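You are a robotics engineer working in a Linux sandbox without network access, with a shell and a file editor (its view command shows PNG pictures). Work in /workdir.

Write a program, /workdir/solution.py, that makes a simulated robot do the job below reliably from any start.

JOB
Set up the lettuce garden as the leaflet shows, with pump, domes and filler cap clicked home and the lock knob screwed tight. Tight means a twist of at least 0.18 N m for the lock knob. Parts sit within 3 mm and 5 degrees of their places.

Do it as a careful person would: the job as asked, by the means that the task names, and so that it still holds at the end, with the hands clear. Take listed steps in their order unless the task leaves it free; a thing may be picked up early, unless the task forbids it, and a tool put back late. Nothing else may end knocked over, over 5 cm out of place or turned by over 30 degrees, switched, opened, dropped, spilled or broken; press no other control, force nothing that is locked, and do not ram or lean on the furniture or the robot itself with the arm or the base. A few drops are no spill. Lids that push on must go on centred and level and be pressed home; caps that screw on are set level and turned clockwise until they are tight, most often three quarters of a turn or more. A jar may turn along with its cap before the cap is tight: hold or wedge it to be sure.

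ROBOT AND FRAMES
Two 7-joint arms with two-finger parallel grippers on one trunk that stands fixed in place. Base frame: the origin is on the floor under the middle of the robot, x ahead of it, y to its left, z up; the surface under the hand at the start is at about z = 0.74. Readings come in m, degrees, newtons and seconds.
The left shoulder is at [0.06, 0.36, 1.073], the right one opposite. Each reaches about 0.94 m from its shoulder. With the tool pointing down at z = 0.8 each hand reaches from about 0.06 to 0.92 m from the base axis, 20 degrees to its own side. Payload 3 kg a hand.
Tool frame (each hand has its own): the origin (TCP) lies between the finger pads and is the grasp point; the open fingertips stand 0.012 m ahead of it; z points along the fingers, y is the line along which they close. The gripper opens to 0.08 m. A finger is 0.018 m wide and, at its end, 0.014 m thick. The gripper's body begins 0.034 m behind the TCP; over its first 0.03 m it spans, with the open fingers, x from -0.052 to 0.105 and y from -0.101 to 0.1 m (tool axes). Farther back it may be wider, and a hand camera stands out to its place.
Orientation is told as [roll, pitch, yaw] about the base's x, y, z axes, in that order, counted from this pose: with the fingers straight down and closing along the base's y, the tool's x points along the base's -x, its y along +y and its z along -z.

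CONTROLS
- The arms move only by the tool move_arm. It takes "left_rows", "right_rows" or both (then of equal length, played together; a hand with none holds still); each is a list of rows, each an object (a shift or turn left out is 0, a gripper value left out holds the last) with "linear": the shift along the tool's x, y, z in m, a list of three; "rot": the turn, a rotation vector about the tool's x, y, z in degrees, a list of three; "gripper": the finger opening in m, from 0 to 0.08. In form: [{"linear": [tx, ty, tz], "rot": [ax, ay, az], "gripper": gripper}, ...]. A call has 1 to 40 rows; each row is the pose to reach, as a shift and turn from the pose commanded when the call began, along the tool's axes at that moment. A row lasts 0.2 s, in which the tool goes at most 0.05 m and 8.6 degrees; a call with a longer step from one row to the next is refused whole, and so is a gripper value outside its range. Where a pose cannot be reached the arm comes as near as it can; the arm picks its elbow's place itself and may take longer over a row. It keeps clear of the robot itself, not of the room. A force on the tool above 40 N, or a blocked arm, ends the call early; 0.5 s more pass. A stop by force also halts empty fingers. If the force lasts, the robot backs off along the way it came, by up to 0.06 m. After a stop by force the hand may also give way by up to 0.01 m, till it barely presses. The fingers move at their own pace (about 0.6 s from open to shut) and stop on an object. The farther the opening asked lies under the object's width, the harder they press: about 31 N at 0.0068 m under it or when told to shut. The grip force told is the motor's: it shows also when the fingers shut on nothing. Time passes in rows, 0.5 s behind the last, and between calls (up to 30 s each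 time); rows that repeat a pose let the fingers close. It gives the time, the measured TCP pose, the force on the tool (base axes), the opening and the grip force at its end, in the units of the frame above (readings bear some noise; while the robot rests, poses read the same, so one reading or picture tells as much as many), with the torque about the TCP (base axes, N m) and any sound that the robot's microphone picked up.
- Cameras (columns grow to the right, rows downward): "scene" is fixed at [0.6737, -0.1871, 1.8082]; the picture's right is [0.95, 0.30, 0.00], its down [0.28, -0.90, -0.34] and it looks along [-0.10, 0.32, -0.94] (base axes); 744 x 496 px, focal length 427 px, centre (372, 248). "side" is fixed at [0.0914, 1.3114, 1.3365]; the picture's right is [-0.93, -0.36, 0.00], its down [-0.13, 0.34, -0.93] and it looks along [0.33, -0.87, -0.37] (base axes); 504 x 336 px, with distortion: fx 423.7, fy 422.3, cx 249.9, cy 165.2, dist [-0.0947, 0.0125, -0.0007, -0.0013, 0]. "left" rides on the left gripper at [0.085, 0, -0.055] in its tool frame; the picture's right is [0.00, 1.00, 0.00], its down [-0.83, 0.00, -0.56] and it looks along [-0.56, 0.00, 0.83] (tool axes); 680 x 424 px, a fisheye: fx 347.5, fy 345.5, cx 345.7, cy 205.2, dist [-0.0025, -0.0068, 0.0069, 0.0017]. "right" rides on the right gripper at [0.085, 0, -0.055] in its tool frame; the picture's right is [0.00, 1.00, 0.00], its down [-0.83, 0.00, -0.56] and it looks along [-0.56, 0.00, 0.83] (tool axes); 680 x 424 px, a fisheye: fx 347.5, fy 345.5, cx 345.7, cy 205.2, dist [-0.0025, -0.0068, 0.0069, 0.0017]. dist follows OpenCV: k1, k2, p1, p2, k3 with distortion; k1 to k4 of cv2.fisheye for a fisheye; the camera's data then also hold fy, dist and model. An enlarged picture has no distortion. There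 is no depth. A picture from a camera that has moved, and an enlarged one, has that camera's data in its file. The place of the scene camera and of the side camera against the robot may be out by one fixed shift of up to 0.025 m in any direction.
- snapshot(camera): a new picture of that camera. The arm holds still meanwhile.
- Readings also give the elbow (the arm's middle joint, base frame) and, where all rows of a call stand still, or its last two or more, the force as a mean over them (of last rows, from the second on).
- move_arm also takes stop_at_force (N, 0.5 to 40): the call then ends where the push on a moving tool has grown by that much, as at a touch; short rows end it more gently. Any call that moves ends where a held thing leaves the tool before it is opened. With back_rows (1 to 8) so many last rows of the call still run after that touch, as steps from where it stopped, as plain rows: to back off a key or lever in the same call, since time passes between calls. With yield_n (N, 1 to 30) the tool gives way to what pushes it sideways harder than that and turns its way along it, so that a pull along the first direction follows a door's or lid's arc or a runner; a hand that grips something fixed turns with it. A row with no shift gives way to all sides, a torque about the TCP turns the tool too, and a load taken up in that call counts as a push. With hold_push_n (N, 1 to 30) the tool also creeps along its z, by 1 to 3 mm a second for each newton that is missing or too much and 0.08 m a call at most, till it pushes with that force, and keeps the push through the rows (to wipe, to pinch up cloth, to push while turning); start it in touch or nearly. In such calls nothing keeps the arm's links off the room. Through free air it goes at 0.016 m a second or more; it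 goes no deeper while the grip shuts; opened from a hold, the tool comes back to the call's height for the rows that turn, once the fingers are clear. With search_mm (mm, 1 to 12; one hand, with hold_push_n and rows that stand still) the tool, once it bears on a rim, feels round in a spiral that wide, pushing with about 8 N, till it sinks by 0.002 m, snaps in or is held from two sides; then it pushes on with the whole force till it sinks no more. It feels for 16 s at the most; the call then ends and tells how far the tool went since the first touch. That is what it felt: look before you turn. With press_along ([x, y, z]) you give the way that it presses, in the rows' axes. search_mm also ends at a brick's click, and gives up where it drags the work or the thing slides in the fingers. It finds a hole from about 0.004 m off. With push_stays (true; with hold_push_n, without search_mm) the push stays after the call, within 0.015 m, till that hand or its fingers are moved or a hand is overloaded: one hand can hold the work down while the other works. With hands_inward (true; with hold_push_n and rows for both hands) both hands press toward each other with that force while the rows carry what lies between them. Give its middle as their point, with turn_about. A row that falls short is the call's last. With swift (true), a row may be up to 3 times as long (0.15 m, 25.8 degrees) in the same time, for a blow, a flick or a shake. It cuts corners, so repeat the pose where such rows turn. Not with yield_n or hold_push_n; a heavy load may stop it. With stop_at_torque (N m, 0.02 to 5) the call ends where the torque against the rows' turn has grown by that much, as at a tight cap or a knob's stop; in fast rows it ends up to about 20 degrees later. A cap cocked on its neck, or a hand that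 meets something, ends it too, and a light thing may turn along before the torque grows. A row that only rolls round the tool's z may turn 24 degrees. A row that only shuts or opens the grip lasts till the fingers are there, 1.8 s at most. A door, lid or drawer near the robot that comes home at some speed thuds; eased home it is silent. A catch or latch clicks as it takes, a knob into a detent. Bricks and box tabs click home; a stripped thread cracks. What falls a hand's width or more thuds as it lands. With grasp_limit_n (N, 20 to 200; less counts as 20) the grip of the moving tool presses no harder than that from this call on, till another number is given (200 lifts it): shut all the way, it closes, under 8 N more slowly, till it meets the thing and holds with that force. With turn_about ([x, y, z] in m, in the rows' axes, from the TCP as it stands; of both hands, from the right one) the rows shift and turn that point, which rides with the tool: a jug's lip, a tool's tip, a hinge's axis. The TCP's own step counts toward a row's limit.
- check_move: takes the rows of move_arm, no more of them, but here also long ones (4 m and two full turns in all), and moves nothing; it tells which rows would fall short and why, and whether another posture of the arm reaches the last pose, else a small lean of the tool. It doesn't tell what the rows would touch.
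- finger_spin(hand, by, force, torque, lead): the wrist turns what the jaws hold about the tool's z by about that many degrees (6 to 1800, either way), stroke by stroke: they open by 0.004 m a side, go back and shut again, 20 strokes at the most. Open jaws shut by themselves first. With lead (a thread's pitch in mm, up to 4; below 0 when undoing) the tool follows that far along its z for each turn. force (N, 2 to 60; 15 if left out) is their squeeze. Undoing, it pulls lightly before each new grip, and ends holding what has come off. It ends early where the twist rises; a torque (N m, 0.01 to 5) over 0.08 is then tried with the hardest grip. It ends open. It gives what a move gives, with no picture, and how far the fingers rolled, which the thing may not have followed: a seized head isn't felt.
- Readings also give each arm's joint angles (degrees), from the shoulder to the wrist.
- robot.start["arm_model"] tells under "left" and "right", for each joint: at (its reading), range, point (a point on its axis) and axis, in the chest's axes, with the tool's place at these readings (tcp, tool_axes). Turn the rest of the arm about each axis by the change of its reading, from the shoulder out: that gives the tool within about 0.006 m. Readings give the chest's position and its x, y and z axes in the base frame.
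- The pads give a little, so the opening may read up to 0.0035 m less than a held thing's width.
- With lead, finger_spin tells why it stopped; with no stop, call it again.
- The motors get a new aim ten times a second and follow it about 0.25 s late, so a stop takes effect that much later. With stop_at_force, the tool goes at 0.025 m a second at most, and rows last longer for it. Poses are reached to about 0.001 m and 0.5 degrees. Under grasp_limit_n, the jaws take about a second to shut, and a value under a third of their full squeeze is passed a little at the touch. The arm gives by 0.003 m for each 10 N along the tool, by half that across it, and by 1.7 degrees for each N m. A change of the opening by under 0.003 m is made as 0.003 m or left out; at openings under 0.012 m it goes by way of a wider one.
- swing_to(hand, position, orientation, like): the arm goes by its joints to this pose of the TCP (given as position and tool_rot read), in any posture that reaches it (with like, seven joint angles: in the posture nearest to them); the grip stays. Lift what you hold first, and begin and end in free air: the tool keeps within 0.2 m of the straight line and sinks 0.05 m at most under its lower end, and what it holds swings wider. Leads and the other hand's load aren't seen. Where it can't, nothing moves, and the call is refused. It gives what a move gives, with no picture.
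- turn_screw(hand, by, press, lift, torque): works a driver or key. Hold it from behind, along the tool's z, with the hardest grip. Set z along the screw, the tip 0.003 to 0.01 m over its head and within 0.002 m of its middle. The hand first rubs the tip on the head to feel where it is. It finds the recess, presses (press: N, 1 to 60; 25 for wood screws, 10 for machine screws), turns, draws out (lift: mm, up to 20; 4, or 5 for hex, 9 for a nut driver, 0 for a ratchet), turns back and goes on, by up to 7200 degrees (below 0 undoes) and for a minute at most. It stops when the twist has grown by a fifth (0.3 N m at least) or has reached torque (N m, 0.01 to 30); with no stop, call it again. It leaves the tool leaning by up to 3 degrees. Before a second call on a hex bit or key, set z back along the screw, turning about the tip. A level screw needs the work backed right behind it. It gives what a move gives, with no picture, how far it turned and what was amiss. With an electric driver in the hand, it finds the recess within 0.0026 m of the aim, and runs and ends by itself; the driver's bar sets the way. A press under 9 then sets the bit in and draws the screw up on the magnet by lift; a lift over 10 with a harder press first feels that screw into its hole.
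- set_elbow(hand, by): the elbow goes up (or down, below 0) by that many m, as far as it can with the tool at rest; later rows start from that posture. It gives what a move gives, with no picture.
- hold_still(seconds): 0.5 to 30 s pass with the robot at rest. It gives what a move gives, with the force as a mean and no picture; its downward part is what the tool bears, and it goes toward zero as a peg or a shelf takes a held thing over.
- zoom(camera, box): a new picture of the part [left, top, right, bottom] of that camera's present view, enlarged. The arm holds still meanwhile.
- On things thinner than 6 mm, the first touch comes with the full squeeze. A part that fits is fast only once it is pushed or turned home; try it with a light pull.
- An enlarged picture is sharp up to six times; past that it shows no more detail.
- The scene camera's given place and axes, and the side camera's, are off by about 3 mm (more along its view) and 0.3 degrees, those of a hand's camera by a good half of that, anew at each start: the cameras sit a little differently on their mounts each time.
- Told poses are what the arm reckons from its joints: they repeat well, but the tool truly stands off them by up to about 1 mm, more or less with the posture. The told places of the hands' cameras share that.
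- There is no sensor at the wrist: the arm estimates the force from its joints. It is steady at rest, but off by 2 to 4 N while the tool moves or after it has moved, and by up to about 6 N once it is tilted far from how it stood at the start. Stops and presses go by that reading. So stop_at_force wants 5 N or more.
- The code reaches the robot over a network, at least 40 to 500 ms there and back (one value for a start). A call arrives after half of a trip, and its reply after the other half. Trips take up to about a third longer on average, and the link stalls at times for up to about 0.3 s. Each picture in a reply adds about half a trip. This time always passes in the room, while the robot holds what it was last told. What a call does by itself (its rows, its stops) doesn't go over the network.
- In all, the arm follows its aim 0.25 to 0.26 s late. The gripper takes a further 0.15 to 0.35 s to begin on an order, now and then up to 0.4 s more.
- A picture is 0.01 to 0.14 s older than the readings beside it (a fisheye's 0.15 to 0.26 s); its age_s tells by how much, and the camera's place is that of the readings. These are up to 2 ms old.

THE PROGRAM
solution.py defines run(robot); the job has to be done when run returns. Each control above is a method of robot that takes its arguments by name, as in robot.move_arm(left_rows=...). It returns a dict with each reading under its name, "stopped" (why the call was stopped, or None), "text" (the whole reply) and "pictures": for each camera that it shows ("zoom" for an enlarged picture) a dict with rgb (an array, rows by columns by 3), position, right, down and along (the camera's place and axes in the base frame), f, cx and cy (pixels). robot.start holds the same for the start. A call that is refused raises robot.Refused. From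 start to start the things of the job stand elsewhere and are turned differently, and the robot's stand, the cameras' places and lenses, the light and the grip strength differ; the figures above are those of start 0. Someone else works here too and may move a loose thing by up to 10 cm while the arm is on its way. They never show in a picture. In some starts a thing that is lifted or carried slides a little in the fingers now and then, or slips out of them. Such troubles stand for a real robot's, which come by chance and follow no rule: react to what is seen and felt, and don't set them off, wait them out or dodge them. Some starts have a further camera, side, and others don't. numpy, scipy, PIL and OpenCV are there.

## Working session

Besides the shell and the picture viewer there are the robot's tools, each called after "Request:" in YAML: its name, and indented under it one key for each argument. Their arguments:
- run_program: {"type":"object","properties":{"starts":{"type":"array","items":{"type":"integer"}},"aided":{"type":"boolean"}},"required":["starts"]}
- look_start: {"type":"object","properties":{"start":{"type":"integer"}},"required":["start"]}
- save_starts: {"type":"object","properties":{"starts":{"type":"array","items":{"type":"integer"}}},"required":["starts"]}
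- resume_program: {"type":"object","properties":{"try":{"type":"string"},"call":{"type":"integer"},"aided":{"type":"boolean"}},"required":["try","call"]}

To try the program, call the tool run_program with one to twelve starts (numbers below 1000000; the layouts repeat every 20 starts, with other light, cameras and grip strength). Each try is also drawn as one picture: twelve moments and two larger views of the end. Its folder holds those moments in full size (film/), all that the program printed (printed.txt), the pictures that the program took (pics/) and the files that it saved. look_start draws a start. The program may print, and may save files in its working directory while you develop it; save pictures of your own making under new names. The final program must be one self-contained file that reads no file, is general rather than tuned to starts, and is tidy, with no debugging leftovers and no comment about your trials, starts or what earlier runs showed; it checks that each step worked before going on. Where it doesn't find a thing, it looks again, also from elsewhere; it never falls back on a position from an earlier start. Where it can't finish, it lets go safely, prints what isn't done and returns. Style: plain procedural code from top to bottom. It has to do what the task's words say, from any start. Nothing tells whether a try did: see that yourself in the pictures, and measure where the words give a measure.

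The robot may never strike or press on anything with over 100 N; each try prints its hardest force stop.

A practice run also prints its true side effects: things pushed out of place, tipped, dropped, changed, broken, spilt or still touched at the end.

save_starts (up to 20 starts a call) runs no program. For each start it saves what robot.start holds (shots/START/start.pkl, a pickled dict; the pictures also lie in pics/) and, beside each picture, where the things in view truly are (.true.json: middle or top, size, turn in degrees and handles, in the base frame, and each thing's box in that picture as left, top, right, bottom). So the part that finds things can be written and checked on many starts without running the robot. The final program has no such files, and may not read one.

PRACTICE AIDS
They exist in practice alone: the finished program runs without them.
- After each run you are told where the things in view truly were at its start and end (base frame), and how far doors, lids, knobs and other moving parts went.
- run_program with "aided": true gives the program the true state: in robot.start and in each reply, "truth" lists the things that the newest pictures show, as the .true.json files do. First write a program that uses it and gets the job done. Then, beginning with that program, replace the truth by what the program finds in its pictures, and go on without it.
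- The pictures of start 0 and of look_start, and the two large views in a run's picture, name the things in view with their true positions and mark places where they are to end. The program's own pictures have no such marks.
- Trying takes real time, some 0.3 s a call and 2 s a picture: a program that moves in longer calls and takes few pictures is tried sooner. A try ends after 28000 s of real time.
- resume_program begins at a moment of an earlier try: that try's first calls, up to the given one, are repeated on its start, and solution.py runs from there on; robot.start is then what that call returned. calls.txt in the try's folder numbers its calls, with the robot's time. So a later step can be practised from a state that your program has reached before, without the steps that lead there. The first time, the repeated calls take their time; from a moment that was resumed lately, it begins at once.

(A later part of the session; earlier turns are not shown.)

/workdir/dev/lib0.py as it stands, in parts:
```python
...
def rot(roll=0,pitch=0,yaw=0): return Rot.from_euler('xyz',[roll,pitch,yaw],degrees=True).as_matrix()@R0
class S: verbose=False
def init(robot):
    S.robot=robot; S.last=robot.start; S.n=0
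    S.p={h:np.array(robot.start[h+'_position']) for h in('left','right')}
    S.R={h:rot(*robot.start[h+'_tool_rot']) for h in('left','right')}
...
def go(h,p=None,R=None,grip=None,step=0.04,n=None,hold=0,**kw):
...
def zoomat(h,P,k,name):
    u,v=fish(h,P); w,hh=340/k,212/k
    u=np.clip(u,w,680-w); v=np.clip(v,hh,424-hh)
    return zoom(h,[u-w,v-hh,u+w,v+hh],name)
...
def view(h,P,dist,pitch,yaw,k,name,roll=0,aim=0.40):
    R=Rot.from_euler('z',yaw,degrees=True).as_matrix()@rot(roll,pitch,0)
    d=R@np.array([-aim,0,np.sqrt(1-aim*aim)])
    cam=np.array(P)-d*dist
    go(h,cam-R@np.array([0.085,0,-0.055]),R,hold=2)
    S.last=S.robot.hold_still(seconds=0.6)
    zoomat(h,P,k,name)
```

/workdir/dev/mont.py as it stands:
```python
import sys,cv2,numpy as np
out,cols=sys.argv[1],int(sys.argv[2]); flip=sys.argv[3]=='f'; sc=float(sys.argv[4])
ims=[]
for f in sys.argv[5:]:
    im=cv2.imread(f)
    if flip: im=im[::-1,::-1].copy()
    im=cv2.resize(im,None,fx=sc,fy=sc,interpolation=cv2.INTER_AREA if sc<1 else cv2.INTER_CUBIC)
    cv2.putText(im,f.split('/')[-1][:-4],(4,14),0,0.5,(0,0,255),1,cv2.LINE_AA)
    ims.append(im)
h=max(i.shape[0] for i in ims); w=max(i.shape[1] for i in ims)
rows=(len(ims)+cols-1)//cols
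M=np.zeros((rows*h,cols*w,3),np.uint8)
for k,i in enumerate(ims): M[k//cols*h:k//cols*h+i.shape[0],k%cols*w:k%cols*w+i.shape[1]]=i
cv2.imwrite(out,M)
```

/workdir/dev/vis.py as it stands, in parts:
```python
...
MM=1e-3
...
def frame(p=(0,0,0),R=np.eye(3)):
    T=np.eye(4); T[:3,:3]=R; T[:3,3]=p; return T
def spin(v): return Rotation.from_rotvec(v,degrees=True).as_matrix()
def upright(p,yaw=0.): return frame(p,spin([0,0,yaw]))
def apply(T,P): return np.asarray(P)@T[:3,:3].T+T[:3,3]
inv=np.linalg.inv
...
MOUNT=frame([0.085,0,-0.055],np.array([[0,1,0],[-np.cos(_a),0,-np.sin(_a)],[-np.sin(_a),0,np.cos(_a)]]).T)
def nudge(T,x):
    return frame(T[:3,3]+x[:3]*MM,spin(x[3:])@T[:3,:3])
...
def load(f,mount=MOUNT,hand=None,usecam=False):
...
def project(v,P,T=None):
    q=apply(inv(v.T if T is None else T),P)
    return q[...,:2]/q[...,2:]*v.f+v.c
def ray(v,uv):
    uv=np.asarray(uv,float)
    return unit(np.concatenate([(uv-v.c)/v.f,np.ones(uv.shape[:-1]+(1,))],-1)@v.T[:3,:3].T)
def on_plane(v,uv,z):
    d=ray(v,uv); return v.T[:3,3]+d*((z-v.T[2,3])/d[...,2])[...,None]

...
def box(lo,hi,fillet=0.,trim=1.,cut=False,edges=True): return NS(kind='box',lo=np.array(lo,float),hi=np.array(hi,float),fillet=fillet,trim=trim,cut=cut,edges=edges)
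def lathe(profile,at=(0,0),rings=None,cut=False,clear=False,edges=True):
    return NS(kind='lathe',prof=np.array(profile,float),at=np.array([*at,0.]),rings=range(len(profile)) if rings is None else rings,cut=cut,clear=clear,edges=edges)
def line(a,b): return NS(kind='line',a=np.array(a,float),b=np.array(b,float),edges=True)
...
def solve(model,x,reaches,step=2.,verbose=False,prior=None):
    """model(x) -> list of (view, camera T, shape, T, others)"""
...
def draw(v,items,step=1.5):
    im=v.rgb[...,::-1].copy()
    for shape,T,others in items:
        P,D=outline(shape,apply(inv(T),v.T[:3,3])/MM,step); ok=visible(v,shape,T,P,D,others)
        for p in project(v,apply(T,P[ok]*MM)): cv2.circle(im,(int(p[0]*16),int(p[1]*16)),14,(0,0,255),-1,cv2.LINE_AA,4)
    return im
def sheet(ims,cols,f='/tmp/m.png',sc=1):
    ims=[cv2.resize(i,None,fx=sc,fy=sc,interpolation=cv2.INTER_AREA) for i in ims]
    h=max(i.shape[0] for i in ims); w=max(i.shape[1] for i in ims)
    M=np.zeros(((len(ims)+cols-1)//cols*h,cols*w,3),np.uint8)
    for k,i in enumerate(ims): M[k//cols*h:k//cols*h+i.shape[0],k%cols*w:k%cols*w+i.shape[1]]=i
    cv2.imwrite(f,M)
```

Request:
run_program:
  starts: [22,4,7,13]
  aided: true

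```text
start 22: the program ran to its end; ended at 86 s after 69 calls; force stops 0; side effects: none; picture: runs/008_start22/film.png
truly, at the start (base frame, m): garden base middle [0.48, -0.009, 0.782], turned -3.0 degrees; grow deck middle [0.612, 0.265, 0.757], turned -90.0 degrees; water gauge middle [0.575, 0.125, 0.785], turned -90.0 degrees; grow basket middle [0.512, 0.337, 0.771], turned -90.0 degrees; seed plug middle [0.453, 0.337, 0.774], turned -90.0 degrees; grow basket middle [0.512, 0.269, 0.771], turned -90.0 degrees; seed plug middle [0.453, 0.269, 0.774], turned -90.0 degrees; grow basket middle [0.512, 0.201, 0.771], turned -90.0 degrees; seed plug middle [0.453, 0.201, 0.774], turned -90.0 degrees; grow basket middle [0.512, 0.133, 0.771], turned -90.0 degrees; seed plug middle [0.453, 0.133, 0.774], turned -90.0 degrees; lamp post middle [0.653, -0.432, 0.859], turned -81.0 degrees; lamp hood middle [0.585, -0.299, 0.757], turned -81.0 degrees; water pump middle [0.64, 0.125, 0.768], turned -90.0 degrees; grow dome middle [0.411, -0.133, 0.758], turned 44.0 degrees; grow dome middle [0.449, -0.308, 0.762], turned -81.0 degrees
truly, at the end (base frame, m): garden base middle [0.48, -0.009, 0.782], turned -3.0 degrees; grow deck middle [0.612, 0.265, 0.757], turned -90.0 degrees; water gauge middle [0.575, 0.125, 0.785], turned -90.0 degrees; grow basket middle [0.512, 0.337, 0.771], turned -90.0 degrees; seed plug middle [0.453, 0.337, 0.774], turned -90.0 degrees; grow basket middle [0.512, 0.269, 0.771], turned -90.0 degrees; seed plug middle [0.453, 0.269, 0.774], turned -90.0 degrees; grow basket middle [0.512, 0.201, 0.771], turned -90.0 degrees; seed plug middle [0.453, 0.201, 0.774], turned -90.0 degrees; grow basket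 middle [0.512, 0.133, 0.771], turned -90.0 degrees; seed plug middle [0.453, 0.133, 0.774], turned -90.0 degrees; lamp post middle [0.653, -0.432, 0.859], turned -81.0 degrees; lamp hood middle [0.585, -0.299, 0.757], turned -81.0 degrees; water pump middle [0.64, 0.125, 0.768], turned -90.0 degrees; grow dome middle [0.411, -0.133, 0.758], turned 44.0 degrees; grow dome middle [0.449, -0.308, 0.762], turned -81.0 degrees

start 4: the program ran to its end; ended at 109 s after 69 calls; force stops 0; side effects: none; picture: runs/008_start4/film.png
truly, at the start (base frame, m): garden base middle [0.59, -0.006, 0.782], turned -93.0 degrees; grow deck middle [0.612, 0.315, 0.757], turned -90.0 degrees; water gauge middle [0.575, 0.175, 0.785], turned -90.0 degrees; grow basket middle [0.512, 0.387, 0.771], turned -90.0 degrees; seed plug middle [0.453, 0.387, 0.774], turned -90.0 degrees; grow basket middle [0.512, 0.319, 0.771], turned -90.0 degrees; seed plug middle [0.453, 0.319, 0.774], turned -90.0 degrees; grow basket middle [0.512, 0.251, 0.771], turned -90.0 degrees; seed plug middle [0.453, 0.251, 0.774], turned -90.0 degrees; grow basket middle [0.512, 0.183, 0.771], turned -90.0 degrees; seed plug middle [0.453, 0.183, 0.774], turned -90.0 degrees; lamp post middle [0.637, -0.41, 0.859], turned -85.0 degrees; lamp hood middle [0.577, -0.273, 0.757], turned -85.0 degrees; water pump middle [0.64, 0.175, 0.768], turned -90.0 degrees; grow dome middle [0.449, -0.092, 0.758], turned 159.0 degrees; grow dome middle [0.44, -0.274, 0.762], turned -85.0 degrees
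truly, at the end (base frame, m): garden base middle [0.59, -0.006, 0.782], turned -93.0 degrees; grow deck middle [0.612, 0.315, 0.757], turned -90.0 degrees; water gauge middle [0.575, 0.175, 0.785], turned -90.0 degrees; grow basket middle [0.512, 0.387, 0.771], turned -90.0 degrees; seed plug middle [0.453, 0.387, 0.774], turned -90.0 degrees; grow basket middle [0.512, 0.319, 0.771], turned -90.0 degrees; seed plug middle [0.453, 0.319, 0.774], turned -90.0 degrees; grow basket middle [0.512, 0.251, 0.771], turned -90.0 degrees; seed plug middle [0.453, 0.251, 0.774], turned -90.0 degrees; grow basket middle [0.512, 0.183, 0.771], turned -90.0 degrees; seed plug middle [0.453, 0.183, 0.774], turned -90.0 degrees; lamp post middle [0.637, -0.41, 0.859], turned -85.0 degrees; lamp hood middle [0.577, -0.273, 0.757], turned -85.0 degrees; water pump middle [0.64, 0.175, 0.768], turned -90.0 degrees; grow dome middle [0.449, -0.092, 0.758], turned 159.0 degrees; grow dome middle [0.44, -0.274, 0.762], turned -85.0 degrees

start 7: the program ran to its end; ended at 98 s after 69 calls; force stops 0; side effects: none; picture: runs/008_start7/film.png
truly, at the start (base frame, m): garden base middle [0.636, -0.069, 0.782], turned -86.0 degrees; grow deck middle [0.712, 0.254, 0.757], turned -92.0 degrees; water gauge middle [0.67, 0.115, 0.785], turned -92.0 degrees; grow basket middle [0.614, 0.329, 0.771], turned -92.0 degrees; seed plug middle [0.555, 0.331, 0.774], turned -92.0 degrees; grow basket middle [0.612, 0.261, 0.771], turned -92.0 degrees; seed plug middle [0.553, 0.263, 0.774], turned -92.0 degrees; grow basket middle [0.61, 0.193, 0.771], turned -92.0 degrees; seed plug middle [0.551, 0.195, 0.774], turned -92.0 degrees; grow basket middle [0.608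, 0.125, 0.771], turned -92.0 degrees; seed plug middle [0.549, 0.127, 0.774], turned -92.0 degrees; lamp post middle [0.745, -0.455, 0.859], turned -90.0 degrees; lamp hood middle [0.699, -0.313, 0.757], turned -90.0 degrees; water pump middle [0.735, 0.113, 0.768], turned -92.0 degrees; grow dome middle [0.501, -0.27, 0.758], turned 105.0 degrees; grow dome middle [0.562, -0.301, 0.762], turned -90.0 degrees
truly, at the end (base frame, m): garden base middle [0.636, -0.069, 0.782], turned -86.0 degrees; grow deck middle [0.712, 0.254, 0.757], turned -92.0 degrees; water gauge middle [0.67, 0.115, 0.785], turned -92.0 degrees; grow basket middle [0.614, 0.329, 0.771], turned -92.0 degrees; seed plug middle [0.555, 0.331, 0.774], turned -92.0 degrees; grow basket middle [0.612, 0.261, 0.771], turned -92.0 degrees; seed plug middle [0.553, 0.263, 0.774], turned -92.0 degrees; grow basket middle [0.61, 0.193, 0.771], turned -92.0 degrees; seed plug middle [0.551, 0.195, 0.774], turned -92.0 degrees; grow basket middle [0.608, 0.125, 0.771], turned -92.0 degrees; seed plug middle [0.549, 0.127, 0.774], turned -92.0 degrees; lamp post middle [0.745, -0.455, 0.859], turned -90.0 degrees; lamp hood middle [0.699, -0.313, 0.757], turned -90.0 degrees; water pump middle [0.735, 0.113, 0.768], turned -92.0 degrees; grow dome middle [0.501, -0.27, 0.758], turned 105.0 degrees; grow dome middle [0.562, -0.301, 0.762], turned -90.0 degrees

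start 13: the program ran to its end; ended at 81 s after 69 calls; force stops 0; side effects: none; picture: runs/008_start13/film.png
truly, at the start (base frame, m): garden base middle [0.57, 0.023, 0.782], turned 3.0 degrees; grow deck middle [0.613, 0.307, 0.757], turned -91.0 degrees; water gauge middle [0.575, 0.168, 0.785], turned -91.0 degrees; grow basket middle [0.514, 0.38, 0.771], turned -91.0 degrees; seed plug middle [0.455, 0.381, 0.774], turned -91.0 degrees; grow basket middle [0.513, 0.312, 0.771], turned -91.0 degrees; seed plug middle [0.454, 0.313, 0.774], turned -91.0 degrees; grow basket middle [0.513, 0.244, 0.771], turned -91.0 degrees; seed plug middle [0.454, 0.245, 0.774], turned -91.0 degrees; grow basket middle [0.512, 0.176, 0.771], turned -91.0 degrees; seed plug middle [0.453, 0.177, 0.774], turned -91.0 degrees; lamp post middle [0.663, -0.426, 0.859], turned -94.0 degrees; lamp hood middle [0.625, -0.281, 0.757], turned -94.0 degrees; water pump middle [0.64, 0.167, 0.768], turned -91.0 degrees; grow dome middle [0.603, -0.114, 0.758], turned -65.0 degrees; grow dome middle [0.49, -0.261, 0.762], turned -94.0 degrees
truly, at the end (base frame, m): garden base middle [0.57, 0.023, 0.782], turned 3.0 degrees; grow deck middle [0.613, 0.307, 0.757], turned -91.0 degrees; water gauge middle [0.575, 0.168, 0.785], turned -91.0 degrees; grow basket middle [0.514, 0.38, 0.771], turned -91.0 degrees; seed plug middle [0.455, 0.381, 0.774], turned -91.0 degrees; grow basket middle [0.513, 0.312, 0.771], turned -91.0 degrees; seed plug middle [0.454, 0.313, 0.774], turned -91.0 degrees; grow basket middle [0.513, 0.244, 0.771], turned -91.0 degrees; seed plug middle [0.454, 0.245, 0.774], turned -91.0 degrees; grow basket middle [0.512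, 0.176, 0.771], turned -91.0 degrees; seed plug middle [0.453, 0.177, 0.774], turned -91.0 degrees; lamp post middle [0.663, -0.426, 0.859], turned -94.0 degrees; lamp hood middle [0.625, -0.281, 0.757], turned -94.0 degrees; water pump middle [0.64, 0.167, 0.768], turned -91.0 degrees; grow dome middle [0.603, -0.114, 0.758], turned -65.0 degrees; grow dome middle [0.49, -0.261, 0.762], turned -94.0 degrees
```

```bash
cd /workdir; cat > dev/cal3.py <<'EOF'
import sys; sys.path.insert(0,'/workdir/dev')
from vis import *
import glob
np.set_printoptions(precision=2,suppress=True,linewidth=170)
def deck(q=[101.5,56.5,62,27,15.4,36,6.12,-36,10.8,6]):
    a,b,hx,hy,hr,gy,gr,cy,cr,t=q
    s=[box([-a,-b,-t],[a,b,0],trim=6)]
    for x,y,r in [(hx,hy,hr),(-hx,hy,hr),(hx,-hy,hr),(-hx,-hy,hr),(0,gy,gr),(0,cy,cr)]:
        s.append(lathe([(r,-t-2),(r,-t),(r,0),(r,2)],(x,y),rings=[1,2],cut=True))
    s.append(box([-22,-6,0],[22,6,22],edges=False))
    return s
out={}
for run in sorted(glob.glob('runs/008_*')):
  tr=[t for t in pickle.load(open(run+'/truth.pkl','rb')) if t['name']=='grow deck'][0]
  T0=upright([*tr['centre'][:2],0.75],tr['yaw'])
  for h in('left','right'):
    V=[load(f'{run}/deck_{h}_{i}.pkl',hand=h) for i in range(7)]
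    s=deck()
    def model(x):
        T=nudge(T0,x[:6]); M=nudge(MOUNT,x[6:12])
        return [(v,v.tool@M,s,T,()) for v in V]
    x,m,sd=solve(model,np.zeros(12),[20,14,8,5,3,3],prior=[5,5,1,.1,.1,1]+[2,2,2,.2,.2,.2],step=2.13)
    print(run,h,x[:6],x[6:12],round(m,2))
    out[run,h]=x
    M=nudge(MOUNT,x[6:12])
    Y=np.array([solve(lambda y:[(v,v.tool@M,s,nudge(T0,y),())],x[:6],[4,3])[0] for v in V]); print('   spread',Y.std(0))
pickle.dump(out,open('dev/cal3.pkl','wb'))
EOF
time python3 dev/cal3.py
```

```text
runs/008_start13 left [ 0.43  0.23 -0.07 -0.13 -0.08  0.75] [-3.06 -2.1   3.64 -0.1  -0.06 -0.44] 0.28
   spread [0.12 0.31 0.1  0.04 0.15 0.03]
runs/008_start13 right [ 1.09 -0.31  0.18  0.07  0.1   0.1 ] [-1.59 -0.21  2.37 -0.13 -0.12 -0.03] 0.19
   spread [0.1  0.08 0.1  0.02 0.06 0.02]
runs/008_start22 left [ 0.72  0.09  0.42 -0.01 -0.    0.16] [-1.14  0.67  0.74  0.14 -0.01 -0.08] 0.17
   spread [0.09 0.07 0.05 0.05 0.08 0.02]
runs/008_start22 right [-0.81  0.62  0.35 -0.1   0.2   0.32] [-1.09  1.59 -0.25  0.16 -0.06 -0.34] 0.19
   spread [0.07 0.12 0.05 0.03 0.1  0.02]
runs/008_start4 left [ 0.06 -0.1   0.11  0.05  0.03 -0.14] [-0.73 -0.64  1.46  0.15  0.09  0.23] 0.24
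   spread [0.15 0.07 0.05 0.02 0.13 0.02]
runs/008_start4 right [ 0.68  0.08  0.01  0.12  0.05 -0.11] [ 1.41 -0.9  -1.18 -0.25  0.03  0.21] 0.22
   spread [0.12 0.17 0.13 0.02 0.05 0.03]
runs/008_start7 left [-0.15 -0.48 -0.14 -0.03 -0.04  0.04] [-0.04  1.95 -0.84 -0.08  0.19 -0.02] 0.17
   spread [0.06 0.07 0.09 0.01 0.09 0.02]
runs/008_start7 right [-0.24  0.16  0.11 -0.01  0.01  0.09] [-0.7  -0.76  0.81 -0.19  0.02  0.1 ] 0.17
   spread [0.12 0.07 0.19 0.04 0.02 0.02]
real	0m9.349s
user	0m9.429s
sys	0m0.112s
```

```bash
cd /workdir; cat > dev/cal4.py <<'EOF'
import sys; sys.path.insert(0,'/workdir/dev')
from vis import *
np.set_printoptions(precision=2,suppress=True,linewidth=170)
cal=pickle.load(open('dev/cal3.pkl','rb'))
def pads(q,w):
    s=[]
    for k in(-1,1):
        y=lambda d:k*(w/2+d)
        s+=[line([q[0],y(1),q[1]],[q[0],y(7),q[1]]),           # tip
            line([q[2],y(q[3]),q[4]],[q[5],y(q[6]),q[7]]),     # pad / finger seam, side
            line([q[8],y(q[9]),q[10]],[q[11],y(q[12]),q[13]]), # seam, back face
            line([q[14],y(0.5),q[15]],[q[14],y(5),q[15]]),     # far edge
            ]
    return s
q0=np.array([8.6,9.8, 8.8,7.4,7,8.8,7.4,-4.5, 7,6.2,-6.2,-6,6.0,-6.3, -8.6,-6.2])
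if __name__=='__main__':
    from scipy.optimize import least_squares
    M0=nudge(MOUNT,np.array([1.2,1.12,-0.33,0.06,-0.16,-0.05]))
    V=[load(f'runs/007_start2/fing_left_{k}.pkl',hand='left') for k in('80_-1','80_1','40_-1','40_1')]
    pts=dict(A=[(335,80),(1035,88),(280,722),(1084,733)],B=[(172,374),(1186,387),(162,1076),(1187,1087)],G=[(205,380),(1157,390),(203,1085),(1149,1090)],C=[(336,614),(1029,626),(298,1361),(1061,1369)],
       D=[(527,608),(832,620),(521,1355),(834,1362)],tip=[(357,61),(1016,67),(296,702),(1072,708)],I=[(421,372),(940,381),(457,1072),(897,1079)])
    def res(x):
        o=[]
        for j,l in enumerate(pts.values()):
            p=x[1+3*j:4+3*j]
            for i,(v,uv) in enumerate(zip(V,l)):
                s=(-1,1)[i%2]; u=(np.array(uv)-[690*(i%2),690*(i//2)])/1.5+[100,60]
                o+=list(project(v,np.array([p[0],s*(p[1]+v.width*500),p[2]])*MM,frame(R=spin([0,0,x[0]]))@M0)-u)
        return o
    r=least_squares(res,[0]+[0,5,0]*len(pts)); print(r.x[0]); print(list(pts)); print(r.x[1:].reshape(-1,3)); print(r.fun.reshape(-1,8))
EOF
python3 dev/cal4.py
```

```text
-0.23928254338244473
['A', 'B', 'G', 'C', 'D', 'tip', 'I']
[[ 9.32  9.27  8.06]
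 [ 9.45  9.2  -6.18]
 [ 9.59  7.82 -6.47]
 [-7.18  7.7  -6.58]
 [-7.84 -0.14 -6.  ]
 [ 8.5   9.34  9.8 ]
 [ 9.35 -0.14 -5.93]]
[[-1.08  0.14 -1.21 -0.5  -0.72  1.63 -0.59 -1.33]
 [ 0.57  1.03  0.73 -0.24  1.37  0.61  1.24 -1.26]
 [-0.8   0.31 -0.84  0.9   0.21 -1.48  0.23  0.45]
 [-1.42  0.01 -1.65  0.08 -1.53  0.02 -1.32 -0.12]
 [ 0.09  0.72  0.09 -0.2  -0.05  0.08 -0.05 -0.51]
 [-1.76 -0.   -2.05  0.45 -1.77 -0.34 -1.52 -0.08]
 [-0.85 -0.06 -0.95  0.02 -0.44  0.38 -0.35 -0.36]]
```

```bash
cd /workdir; cat > dev/cal5.py <<'EOF'
import sys; sys.path.insert(0,'/workdir/dev')
from vis import *
np.set_printoptions(precision=2,suppress=True,linewidth=170)
cal=pickle.load(open('dev/cal3.pkl','rb'))
def pads(q,w):
    s=[]
    for k in(-1,1):
        y=lambda d:k*(w/2+d)
        s+=[line([8.5,y(1),q[0]],[8.5,y(8),q[0]]),           # tip
            line([q[1],y(q[2]),7],[q[3],y(q[4]),-5]),     # pad / finger seam, side
            line([7,y(q[5]),q[6]],[-5.5,y(q[7]),q[8]]), # seam, back face
            line([-7.8,y(1),q[9]],[-7.8,y(6.5),q[9]]),     # far edge
            ]
    return s
q0=np.array([9.8, 9.3,9.27,9.45,9.2, 7.8,-6.47,7.7,-6.58,-6.0])
sets=[]
for (run,h),x in cal.items():
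    V=[load(f'{run}/fing_{h}_{k}.pkl',hand=h) for k in('80_-1','80_1','20_-1','20_1')]
    sets.append((run,h,nudge(MOUNT,x[6:]),V))
I=np.eye(4)
def model(x):
    return [(v,frame(R=spin([0,0,x[10+i]]))@M,pads(x[:10],v.width*1000),I,()) for i,(r,h,M,V) in enumerate(sets) for v in V]
x,m,sd=solve(model,np.r_[q0,np.zeros(len(sets))],[16,10,6,4,4],step=0.53,verbose=True)
print(x,sd,sep='\n'); q=x[:10]
for it in range(2):
  D=[]
  for i,(r,h,M,V) in enumerate(sets):
    M=frame(R=spin([0,0,x[10+i]]))@M
    y,m,sd=solve(lambda y:[(v,nudge(M,y),pads(q,v.width*1000),I,()) for v in V],np.zeros(6),[8,5,3,3],step=0.53)
    E=nudge(M,y)@inv(M)
    print(r,h,y,round(m,2),'err at z=0,40,100:',*[(apply(E,[0,0,z])-[0,0,z])*1000 for z in(0,.04,.1)],[v.width for v in V[::2]])
  print(sd); break
r,h,M,V=sets[0]
sheet([draw(v,[(pads(q,v.width*1000),I,())],0.7) for v in V],2,sc=.8)
EOF
python3 dev/cal5.py
```

```text
16 2176 med 2.89 inl 0.23
10 2176 med 2.28 inl 0.27
6 2176 med 1.44 inl 0.32
4 2176 med 1.12 inl 0.34
4 2176 med 1.1 inl 0.35
[ 9.82  8.56  9.58  8.72  9.46  7.71 -6.51  7.79 -6.5  -6.13  0.25 -0.88 -0.11  1.4  -0.13 -0.79 -0.06  0.24]
[0.   0.02 0.01 0.02 0.01 0.01 0.02 0.01 0.02 0.   0.01 0.01 0.01 0.01 0.01 0.02 0.01 0.01]
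runs/008_start13 left [ 0.46  0.8   0.92  0.57 -0.59  0.16] 0.51 err at z=0,40,100: [-0.08  0.05  0.09] [-0.49 -0.35  0.08] [-1.11 -0.95  0.08] [0.08, 0.0201]
runs/008_start13 right [ 0.12  0.25  0.01 -0.04  0.01  0.2 ] 0.71 err at z=0,40,100: [0.13 0.   0.03] [0.14 0.03 0.03] [0.15 0.07 0.03] [0.08, 0.0195]
runs/008_start22 left [-0.07  0.03  0.11 -0.08 -0.01  0.08] 0.65 err at z=0,40,100: [-0.08 -0.01  0.1 ] [-0.08  0.05  0.1 ] [-0.09  0.13  0.1 ] [0.08, 0.0199]
runs/008_start22 right [-0.79 -0.36 -0.69 -0.22  0.64 -0.01] 0.68 err at z=0,40,100: [-0.17 -0.13  0.26] [0.28 0.02 0.26] [0.95 0.24 0.25] [0.08, 0.0195]
runs/008_start4 left [ 0.03  0.13 -0.11  0.09  0.09  0.05] 0.7 err at z=0,40,100: [ 0.11 -0.04  0.01] [ 0.16 -0.1   0.01] [ 0.25 -0.2   0.01] [0.0801, 0.0207]
runs/008_start4 right [-0.27  1.84 -0.83  0.17  0.6   0.8 ] 0.63 err at z=0,40,100: [0.3  0.46 0.07] [0.72 0.35 0.07] [1.35 0.17 0.07] [0.0801, 0.02]
runs/008_start7 left [-0.09 -0.44 -0.42 -0.09  0.22 -0.21] 0.54 err at z=0,40,100: [ 0.13 -0.04 -0.09] [ 0.28  0.03 -0.09] [ 0.51  0.12 -0.09] [0.0801, 0.0203]
runs/008_start7 right [ 0.51  0.07  0.06  0.15 -0.27 -0.12] 0.71 err at z=0,40,100: [ 0.25  0.11 -0.35] [ 0.06  0.   -0.35] [-0.23 -0.15 -0.35] [0.0801, 0.0199]
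[0.08 0.03 0.13 0.01 0.09 0.02]
```

```bash
cd /workdir; cat > /tmp/a.py <<'EOF'
import sys; sys.path.insert(0,'/workdir/dev')
from vis import *
np.set_printoptions(precision=4,suppress=True,linewidth=170)
def tri(l):
    A=0;b=0
    for v,uv in l:
        d=ray(v,uv); M=np.eye(3)-np.outer(d,d); A=A+M; b=b+M@v.T[:3,3]
    return np.linalg.solve(A,b)
k=680/553
un=lambda u,w:np.array([679-u*k,679-w*k])
L=lambda n:load(f'runs/005_start0/{n}.pkl',hand='right')
print('cap',tri([(L('cap_obl'),un(233,1358-1106)),(L('hood_top'),un(545,966-553))]))
print('knob',tri([(L('knob_obl'),un(791-553,1352-1106)),(L('hood_top'),un(535,843-553))]))
print('hole',tri([(L('hood_sock'),un(829-553,844-553)),(L('hood_obl'),un(1380-1106,691-553))]))
print('handle',tri([(L('hood_top'),un(273,847-553)),(L('hood_obl'),un(1379-1106,787-553))]))
for u in (243,376,505): print(on_plane(L('hood_top'),un(u,1085-553),0.775))
EOF
python3 /tmp/a.py
```

```text
cap [ 0.5321 -0.2655  0.7658]
knob [ 0.5937 -0.2657  0.7665]
hole [ 0.6631 -0.1265  0.7627]
handle [ 0.5915 -0.1257  0.7635]
[ 0.4817 -0.1112  0.775 ]
[ 0.4816 -0.1748  0.775 ]
[ 0.4816 -0.2365  0.775 ]
```

```bash
cd /workdir; cat dev/lib0.py > solution.py; cat >> solution.py <<'EOF'
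def Rz(a): return Rot.from_euler('z',a,degrees=True).as_matrix()
def run(robot):
    init(robot)
    D=np.array(T('deck')['centre']); D[2]=0.748
    pickle.dump(robot.start['truth'],open('truth.pkl','wb'))
    C=lambda n,i=0:np.array(T(n,i)['centre'])
    H=C('hood'); Ry=Rz(T('hood')['yaw']+91)
    cap=H+Ry@[-0.0795,-0.1405,0]; knob=H+Ry@[-0.018,-0.1405,0]; handle=H+Ry@[-0.0195,0,0]
    go('right',S.p['right']*[1,1,0]+[0,0,1.15])
    go('right',[0.45,-0.45,1.15])
    for h in ('left','right'):
        go(h,[0.5,0.1,1.1] if h=='left' else [0.5,-0.1,1.1],rot(0,0,0))
        go(h,[D[0]-0.05,D[1],1.1])
        for i,(d,pitch,yaw) in enumerate([(0.24,0,0),(0.30,25,0),(0.36,0,-40),(0.24,0,-90),(0.24,0,-150)]):
            view(h,D,d,pitch,yaw,1.9 if d<0.25 else 2.4,f'deck_{h}_{i}')
        go(h,S.p[h]*[1,1,0]+[0,0,1.05],R=rot(0,0,-80))
        B=C('base')
        if h=='left':
            for i,(d,pitch,yaw) in enumerate([(0.28,0,-150),(0.28,0,-80),(0.3,23,0),(0.3,-10,0),(0.28,0,60)]):
                view(h,B,d,pitch,yaw,1.9,f'base_{i}')
                zoomat(h,B+[0.06,0,0.04],6,f'sock_{i}')
                zoomat(h,B+[-0.014,0,-0.035],6,f'seat_{i}')
            go(h,[0.35,0.65,1.15],rot())
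        else:
            go(h,[0.5,0,1.1],rot())
            for i,(d,pitch,yaw) in enumerate([(0.38,23,0),(0.38,0,0),(0.38,0,-80),(0.4,0,-160)]):
                view(h,H,d,pitch,yaw,2.6,f'hood_{i}')
                zoomat(h,H+Ry@[0.052,0,0],6,f'hoodsock_{i}')
            go(h,R=rot(0,0,-80)); go(h,[0.45,-0.3,1.15],rot())
    jobs=[('left','pump',C('pump'),0.778,0,0.05),('left','basket',C('basket',3),0.797,0,0.055),('left','plug',C('plug',3),0.797,0,0.04),('left','gauge',C('gauge'),0.82,-90,0.03),
      ('right','cap',cap,0.766,5,0.04),('right','knob',knob,0.766,5,0.045),('right','dome',C('dome',1),0.768,5,0.055),('right','hood',handle,0.769,5,0.05),('right','post',C('post'),0.948,5,0.04)]
    for h,name,c,z,yaw,w in jobs:
        o='left' if h=='right' else 'right'; sg=1 if h=='left' else -1
        go(o,[0.42,-sg*0.3+0.03,1.2],rot())
        go(h,[c[0],c[1],1.1],rot(0,0,yaw),grip=w)
        go(h,[c[0],c[1],z+0.06]); go(h,[c[0],c[1],z],step=0.02,hold=2)
        S.verbose=True
        go(h,grip=0.0,n=1,grasp_limit_n=20 if name in('plug','dome') else 200)
        keep=(S.p[h].copy(),S.R[h].copy())
        S.last=robot.hold_still(seconds=0.5); zoomat(h,[c[0],c[1],z-0.01],4,f'grip_{name}')
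        go(h,[c[0],c[1],1.1 if name!='post' else 1.2],step=0.03)
        S.verbose=False
        P=np.array([0.58,0.03,1.12 if name!='post' else 1.2])
        go(h,P,rot(0,0,0),step=0.03)
        for i,roll in enumerate((0,-sg*35)):
            go(h,P,rot(roll,0,0),hold=2)
            Q=P+S.R[h]@[0,0,0.02 if name!='post' else 0.19]
            if name=='hood': Q=Q+S.R[h]@[-0.07,0,-0.01]
            view(o,Q,0.22 if name!='hood' else 0.3,-55,sg*35,5,f'show_{name}_{i}',aim=0.42)
            zoomat(h,P+S.R[h]@[0,0,0.02 if name!='post' else 0.1],4 if name!='post' else 2.5,f'own_{name}_{i}')
            go(o,S.p[o]+[-0.04,-sg*0.08,0.03])
        go(o,[0.42,-sg*0.3+0.03,1.2],rot())
        go(h,P,rot())
        go(h,keep[0]*[1,1,0]+[0,0,1.1 if name!='post' else 1.2],keep[1],step=0.03)
        go(h,keep[0]+[0,0,0.06],step=0.03); go(h,keep[0]+[0,0,0.0005],step=0.015,hold=1)
        go(h,grip=w,n=1); go(h,keep[0]*[1,1,0]+[0,0,1.15])
EOF
```

```text
(no output)
```

Request:
run_program:
  starts: [4]
  aided: true

```text
start 4: the program ran to its end; ended at 610 s after 335 calls; force stops 3, the hardest at 40 N; side effects: none; picture: runs/009_start4/film.png
truly, at the start (base frame, m): garden base middle [0.59, -0.006, 0.782], turned -93.0 degrees; grow deck middle [0.612, 0.315, 0.757], turned -90.0 degrees; water gauge middle [0.575, 0.175, 0.785], turned -90.0 degrees; grow basket middle [0.512, 0.387, 0.771], turned -90.0 degrees; seed plug middle [0.453, 0.387, 0.774], turned -90.0 degrees; grow basket middle [0.512, 0.319, 0.771], turned -90.0 degrees; seed plug middle [0.453, 0.319, 0.774], turned -90.0 degrees; grow basket middle [0.512, 0.251, 0.771], turned -90.0 degrees; seed plug middle [0.453, 0.251, 0.774], turned -90.0 degrees; grow basket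 middle [0.512, 0.183, 0.771], turned -90.0 degrees; seed plug middle [0.453, 0.183, 0.774], turned -90.0 degrees; lamp post middle [0.637, -0.41, 0.859], turned -85.0 degrees; lamp hood middle [0.577, -0.273, 0.757], turned -85.0 degrees; water pump middle [0.64, 0.175, 0.768], turned -90.0 degrees; grow dome middle [0.449, -0.092, 0.758], turned 159.0 degrees; grow dome middle [0.44, -0.274, 0.762], turned -85.0 degrees
truly, at the end (base frame, m): garden base middle [0.59, -0.006, 0.782], turned -93.0 degrees; grow deck middle [0.612, 0.315, 0.757], turned -90.0 degrees; water gauge middle [0.576, 0.175, 0.785], turned -90.0 degrees; grow basket middle [0.512, 0.387, 0.771], turned -90.0 degrees; seed plug middle [0.453, 0.387, 0.774], turned -90.0 degrees; grow basket middle [0.512, 0.319, 0.771], turned -90.0 degrees; seed plug middle [0.453, 0.319, 0.774], turned -90.0 degrees; grow basket middle [0.512, 0.251, 0.771], turned -90.0 degrees; seed plug middle [0.453, 0.251, 0.774], turned -90.0 degrees; grow basket middle [0.513, 0.184, 0.771], turned -90.0 degrees; seed plug middle [0.453, 0.183, 0.774], turned -90.0 degrees; lamp post middle [0.636, -0.41, 0.859], turned -85.0 degrees; lamp hood middle [0.577, -0.29, 0.757], turned -82.0 degrees; water pump middle [0.64, 0.176, 0.768], turned -90.0 degrees; grow dome middle [0.449, -0.092, 0.758], turned 159.0 degrees; grow dome middle [0.44, -0.274, 0.762], turned -85.0 degrees
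 {} -> t=359.1 p=[0.5125, -0.4209, 1.0991] rot=[-22.5, -22.7, 70.4] F=[0.0, -0.9, 0.5] M=[-0.09, 0.07, -0.13] w=0.0 g=35.0 stop=None | right joints allow a turn about the tool's z of: [240.0, -100.0] / stops so far: 1, the hardest at 40 N []
go right [ 0.5285 -0.3782  0.7683] {'grasp_limit_n': 200} -> t=407.5 p=[0.5294, -0.3785, 0.7685] rot=[0.3, 1.7, 1.6] F=[-1.1, 0.2, 2.8] M=[-0.32, -0.09, 0.21] w=0.0 g=33.4 stop=None | right joints allow a turn about the tool's z of: [170.0, -250.0] / stops so far: 2, the hardest at 40 N []
go right [ 0.5738 -0.4146  1.1   ] {} -> t=412.9 p=[0.5724, -0.4152, 1.0999] rot=[0.4, 1.7, 1.6] F=[-1.4, -0.6, 0.4] M=[-0.04, -0.06, 0.06] w=0.0 g=32.6 stop=None | right joints allow a turn about the tool's z of: [170.0, -190.0] / stops so far: 2, the hardest at 40 N []
go right [ 0.44  -0.274  0.768] {'grasp_limit_n': 20} -> t=462.3 p=[0.4398, -0.2744, 0.7674] rot=[0.0, -0.1, 4.8] F=[0.0, 0.7, 0.9] M=[-0.28, -0.04, 0.28] w=0.0361 g=18.1 stop=None | right joints allow a turn about the tool's z of: [160.0, -160.0] / stops so far: 2, the hardest at 40 N []
go right [ 0.44  -0.274  1.1  ] {} -> t=467.7 p=[0.4397, -0.2731, 1.0997] rot=[0.0, -0.1, 4.8] F=[-1.6, -0.4, -0.8] M=[-0.26, -0.07, 0.08] w=0.0361 g=17.6 stop=None | right joints allow a turn about the tool's z of: [170.0, -200.0] / stops so far: 2, the hardest at 40 N []
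go right [ 0.5579 -0.2754  0.7834] {'grasp_limit_n': 200} -> t=514.8 p=[0.5577, -0.2742, 0.7835] rot=[-0.1, 0.0, 4.9] F=[-1.3, -0.7, 0.8] M=[-0.11, -0.15, 0.07] w=0.0 g=30.7 stop=None | right joints allow a turn about the tool's z of: [160.0, -260.0] / stops so far: 3, the hardest at 40 N []
go right [ 0.5576 -0.275   1.1   ] {} -> t=520.0 p=[0.5583, -0.2751, 1.0993] rot=[-0.1, -0.1, 4.9] F=[-1.3, -0.5, 0.5] M=[-0.06, -0.14, 0.17] w=0.0 g=31.1 stop=None | right joints allow a turn about the tool's z of: [160.0, -210.0] / stops so far: 3, the hardest at 40 N []
go right [ 0.637 -0.41   0.948] {'grasp_limit_n': 200} -> t=566.9 p=[0.6372, -0.4105, 0.9475] rot=[-0.2, 0.1, 5.1] F=[-0.9, -0.4, 1.0] M=[-0.14, -0.05, 0.0] w=0.0174 g=45.1 stop=None | right joints allow a turn about the tool's z of: [170.0, -190.0] / stops so far: 3, the hardest at 40 N []
go right [ 0.637 -0.41   1.2  ] {} -> t=571.8 p=[0.6374, -0.411, 1.2003] rot=[-0.2, 0.1, 5.0] F=[-0.8, 0.1, -0.4] M=[-0.09, -0.09, 0.09] w=0.0174 g=45.3 stop=None | right joints allow a turn about the tool's z of: [160.0, -190.0] / stops so far: 3, the hardest at 40 N []
```

```bash
cd /workdir; cd runs/009*; cut -c1-250 printed.txt; python3 ../../dev/mont.py /tmp/m.png 6 f 0.45 show_*_0.png show_*_1.png
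```

```text
go left [0.64   0.1752 0.7901] {'grasp_limit_n': 200} -> t=148.2 p=[0.64, 0.175, 0.7902] rot=[-0.1, 0.2, -0.1] F=[-0.9, 1.3, 0.8] M=[-0.15, -0.26, 0.12] w=0.0348 g=44.9 stop=None | left joints allow a turn about the tool's z of: [260.0, -130.0] / sto
go left [0.64  0.175 1.1  ] {} -> t=153.3 p=[0.6403, 0.1746, 1.1002] rot=[0.0, 0.2, -0.1] F=[0.5, -0.1, -1.4] M=[-0.15, 0.0, 0.03] w=0.0348 g=44.9 stop=None | left joints allow a turn about the tool's z of: [220.0, -130.0] / stops so far: 1, the hard
go left [0.512 0.183 0.797] {'grasp_limit_n': 200} -> t=198.3 p=[0.5122, 0.1831, 0.7976] rot=[0.0, 0.2, 0.0] F=[0.1, 1.8, 0.5] M=[-0.17, -0.23, 0.19] w=0.037 g=44.8 stop=None | left joints allow a turn about the tool's z of: [270.0, -140.0] / stops s
go left [0.512 0.183 1.1  ] {} -> t=203.4 p=[0.5107, 0.1819, 1.0993] rot=[0.1, 0.2, 0.0] F=[0.3, 0.9, -0.9] M=[-0.29, -0.15, 0.12] w=0.037 g=44.8 stop=None | left joints allow a turn about the tool's z of: [270.0, -90.0] / stops so far: 1, the hardes
go left [0.453 0.183 0.797] {'grasp_limit_n': 20} -> t=247.7 p=[0.4525, 0.1832, 0.7968] rot=[0.3, 0.0, 0.0] F=[0.8, 1.2, 1.0] M=[-0.08, -0.07, 0.18] w=0.0216 g=17.3 stop=None | left joints allow a turn about the tool's z of: [280.0, -140.0] / stops s
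go left [0.453 0.183 1.1  ] {} -> t=253.1 p=[0.4524, 0.1837, 1.1001] rot=[0.3, 0.0, 0.0] F=[1.7, 1.1, -1.4] M=[-0.12, 0.11, 0.09] w=0.0216 g=18.0 stop=None | left joints allow a turn about the tool's z of: [280.0, -90.0] / stops so far: 1, the hardes
go left [0.575 0.175 0.82 ] {'grasp_limit_n': 200} -> t=299.3 p=[0.5752, 0.1746, 0.8203] rot=[0.1, -0.3, -89.8] F=[0.2, 1.3, -0.3] M=[-0.19, -0.12, 0.01] w=0.0128 g=44.8 stop=None | left joints allow a turn about the tool's z of: [180.0, -230.0] / st
go left [0.575 0.175 1.1  ] {} -> t=304.2 p=[0.5753, 0.1743, 1.1001] rot=[0.0, -0.3, -89.8] F=[1.6, 0.3, -0.5] M=[0.01, 0.09, 0.11] w=0.0128 g=44.9 stop=None | left joints allow a turn about the tool's z of: [140.0, -180.0] / stops so far: 1, the har
go right [ 0.5126 -0.421   0.766 ] {'grasp_limit_n': 200} -> t=352.4 p=[0.9393, -0.1911, 1.0125] rot=[-22.5, -22.6, 70.4] F=[-0.5, 1.2, 1.4] M=[-0.32, 0.07, -0.13] w=0.0 g=35.2 stop=None | right joints allow a turn about the tool's z of: [190.0, -140
go right [ 0.5126 -0.421   1.1   ] {} -> t=359.1 p=[0.5125, -0.4209, 1.0991] rot=[-22.5, -22.7, 70.4] F=[0.0, -0.9, 0.5] M=[-0.09, 0.07, -0.13] w=0.0 g=35.0 stop=None | right joints allow a turn about the tool's z of: [240.0, -100.0] / stops so far: 
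go right [ 0.5285 -0.3782  0.7683] {'grasp_limit_n': 200} -> t=407.5 p=[0.5294, -0.3785, 0.7685] rot=[0.3, 1.7, 1.6] F=[-1.1, 0.2, 2.8] M=[-0.32, -0.09, 0.21] w=0.0 g=33.4 stop=None | right joints allow a turn about the tool's z of: [170.0, -250.0] /
go right [ 0.5738 -0.4146  1.1   ] {} -> t=412.9 p=[0.5724, -0.4152, 1.0999] rot=[0.4, 1.7, 1.6] F=[-1.4, -0.6, 0.4] M=[-0.04, -0.06, 0.06] w=0.0 g=32.6 stop=None | right joints allow a turn about the tool's z of: [170.0, -190.0] / stops so far: 2, t
go right [ 0.44  -0.274  0.768] {'grasp_limit_n': 20} -> t=462.3 p=[0.4398, -0.2744, 0.7674] rot=[0.0, -0.1, 4.8] F=[0.0, 0.7, 0.9] M=[-0.28, -0.04, 0.28] w=0.0361 g=18.1 stop=None | right joints allow a turn about the tool's z of: [160.0, -160.0] / 
go right [ 0.44  -0.274  1.1  ] {} -> t=467.7 p=[0.4397, -0.2731, 1.0997] rot=[0.0, -0.1, 4.8] F=[-1.6, -0.4, -0.8] M=[-0.26, -0.07, 0.08] w=0.0361 g=17.6 stop=None | right joints allow a turn about the tool's z of: [170.0, -200.0] / stops so far: 2,
go right [ 0.5579 -0.2754  0.7834] {'grasp_limit_n': 200} -> t=514.8 p=[0.5577, -0.2742, 0.7835] rot=[-0.1, 0.0, 4.9] F=[-1.3, -0.7, 0.8] M=[-0.11, -0.15, 0.07] w=0.0 g=30.7 stop=None | right joints allow a turn about the tool's z of: [160.0, -260.0]
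go right [ 0.5576 -0.275   1.1   ] {} -> t=520.0 p=[0.5583, -0.2751, 1.0993] rot=[-0.1, -0.1, 4.9] F=[-1.3, -0.5, 0.5] M=[-0.06, -0.14, 0.17] w=0.0 g=31.1 stop=None | right joints allow a turn about the tool's z of: [160.0, -210.0] / stops so far: 3,
go right [ 0.637 -0.41   0.948] {'grasp_limit_n': 200} -> t=566.9 p=[0.6372, -0.4105, 0.9475] rot=[-0.2, 0.1, 5.1] F=[-0.9, -0.4, 1.0] M=[-0.14, -0.05, 0.0] w=0.0174 g=45.1 stop=None | right joints allow a turn about the tool's z of: [170.0, -190.0] 
go right [ 0.637 -0.41   1.2  ] {} -> t=571.8 p=[0.6374, -0.411, 1.2003] rot=[-0.2, 0.1, 5.0] F=[-0.8, 0.1, -0.4] M=[-0.09, -0.09, 0.09] w=0.0174 g=45.3 stop=None | right joints allow a turn about the tool's z of: [160.0, -190.0] / stops so far: 3, t
```

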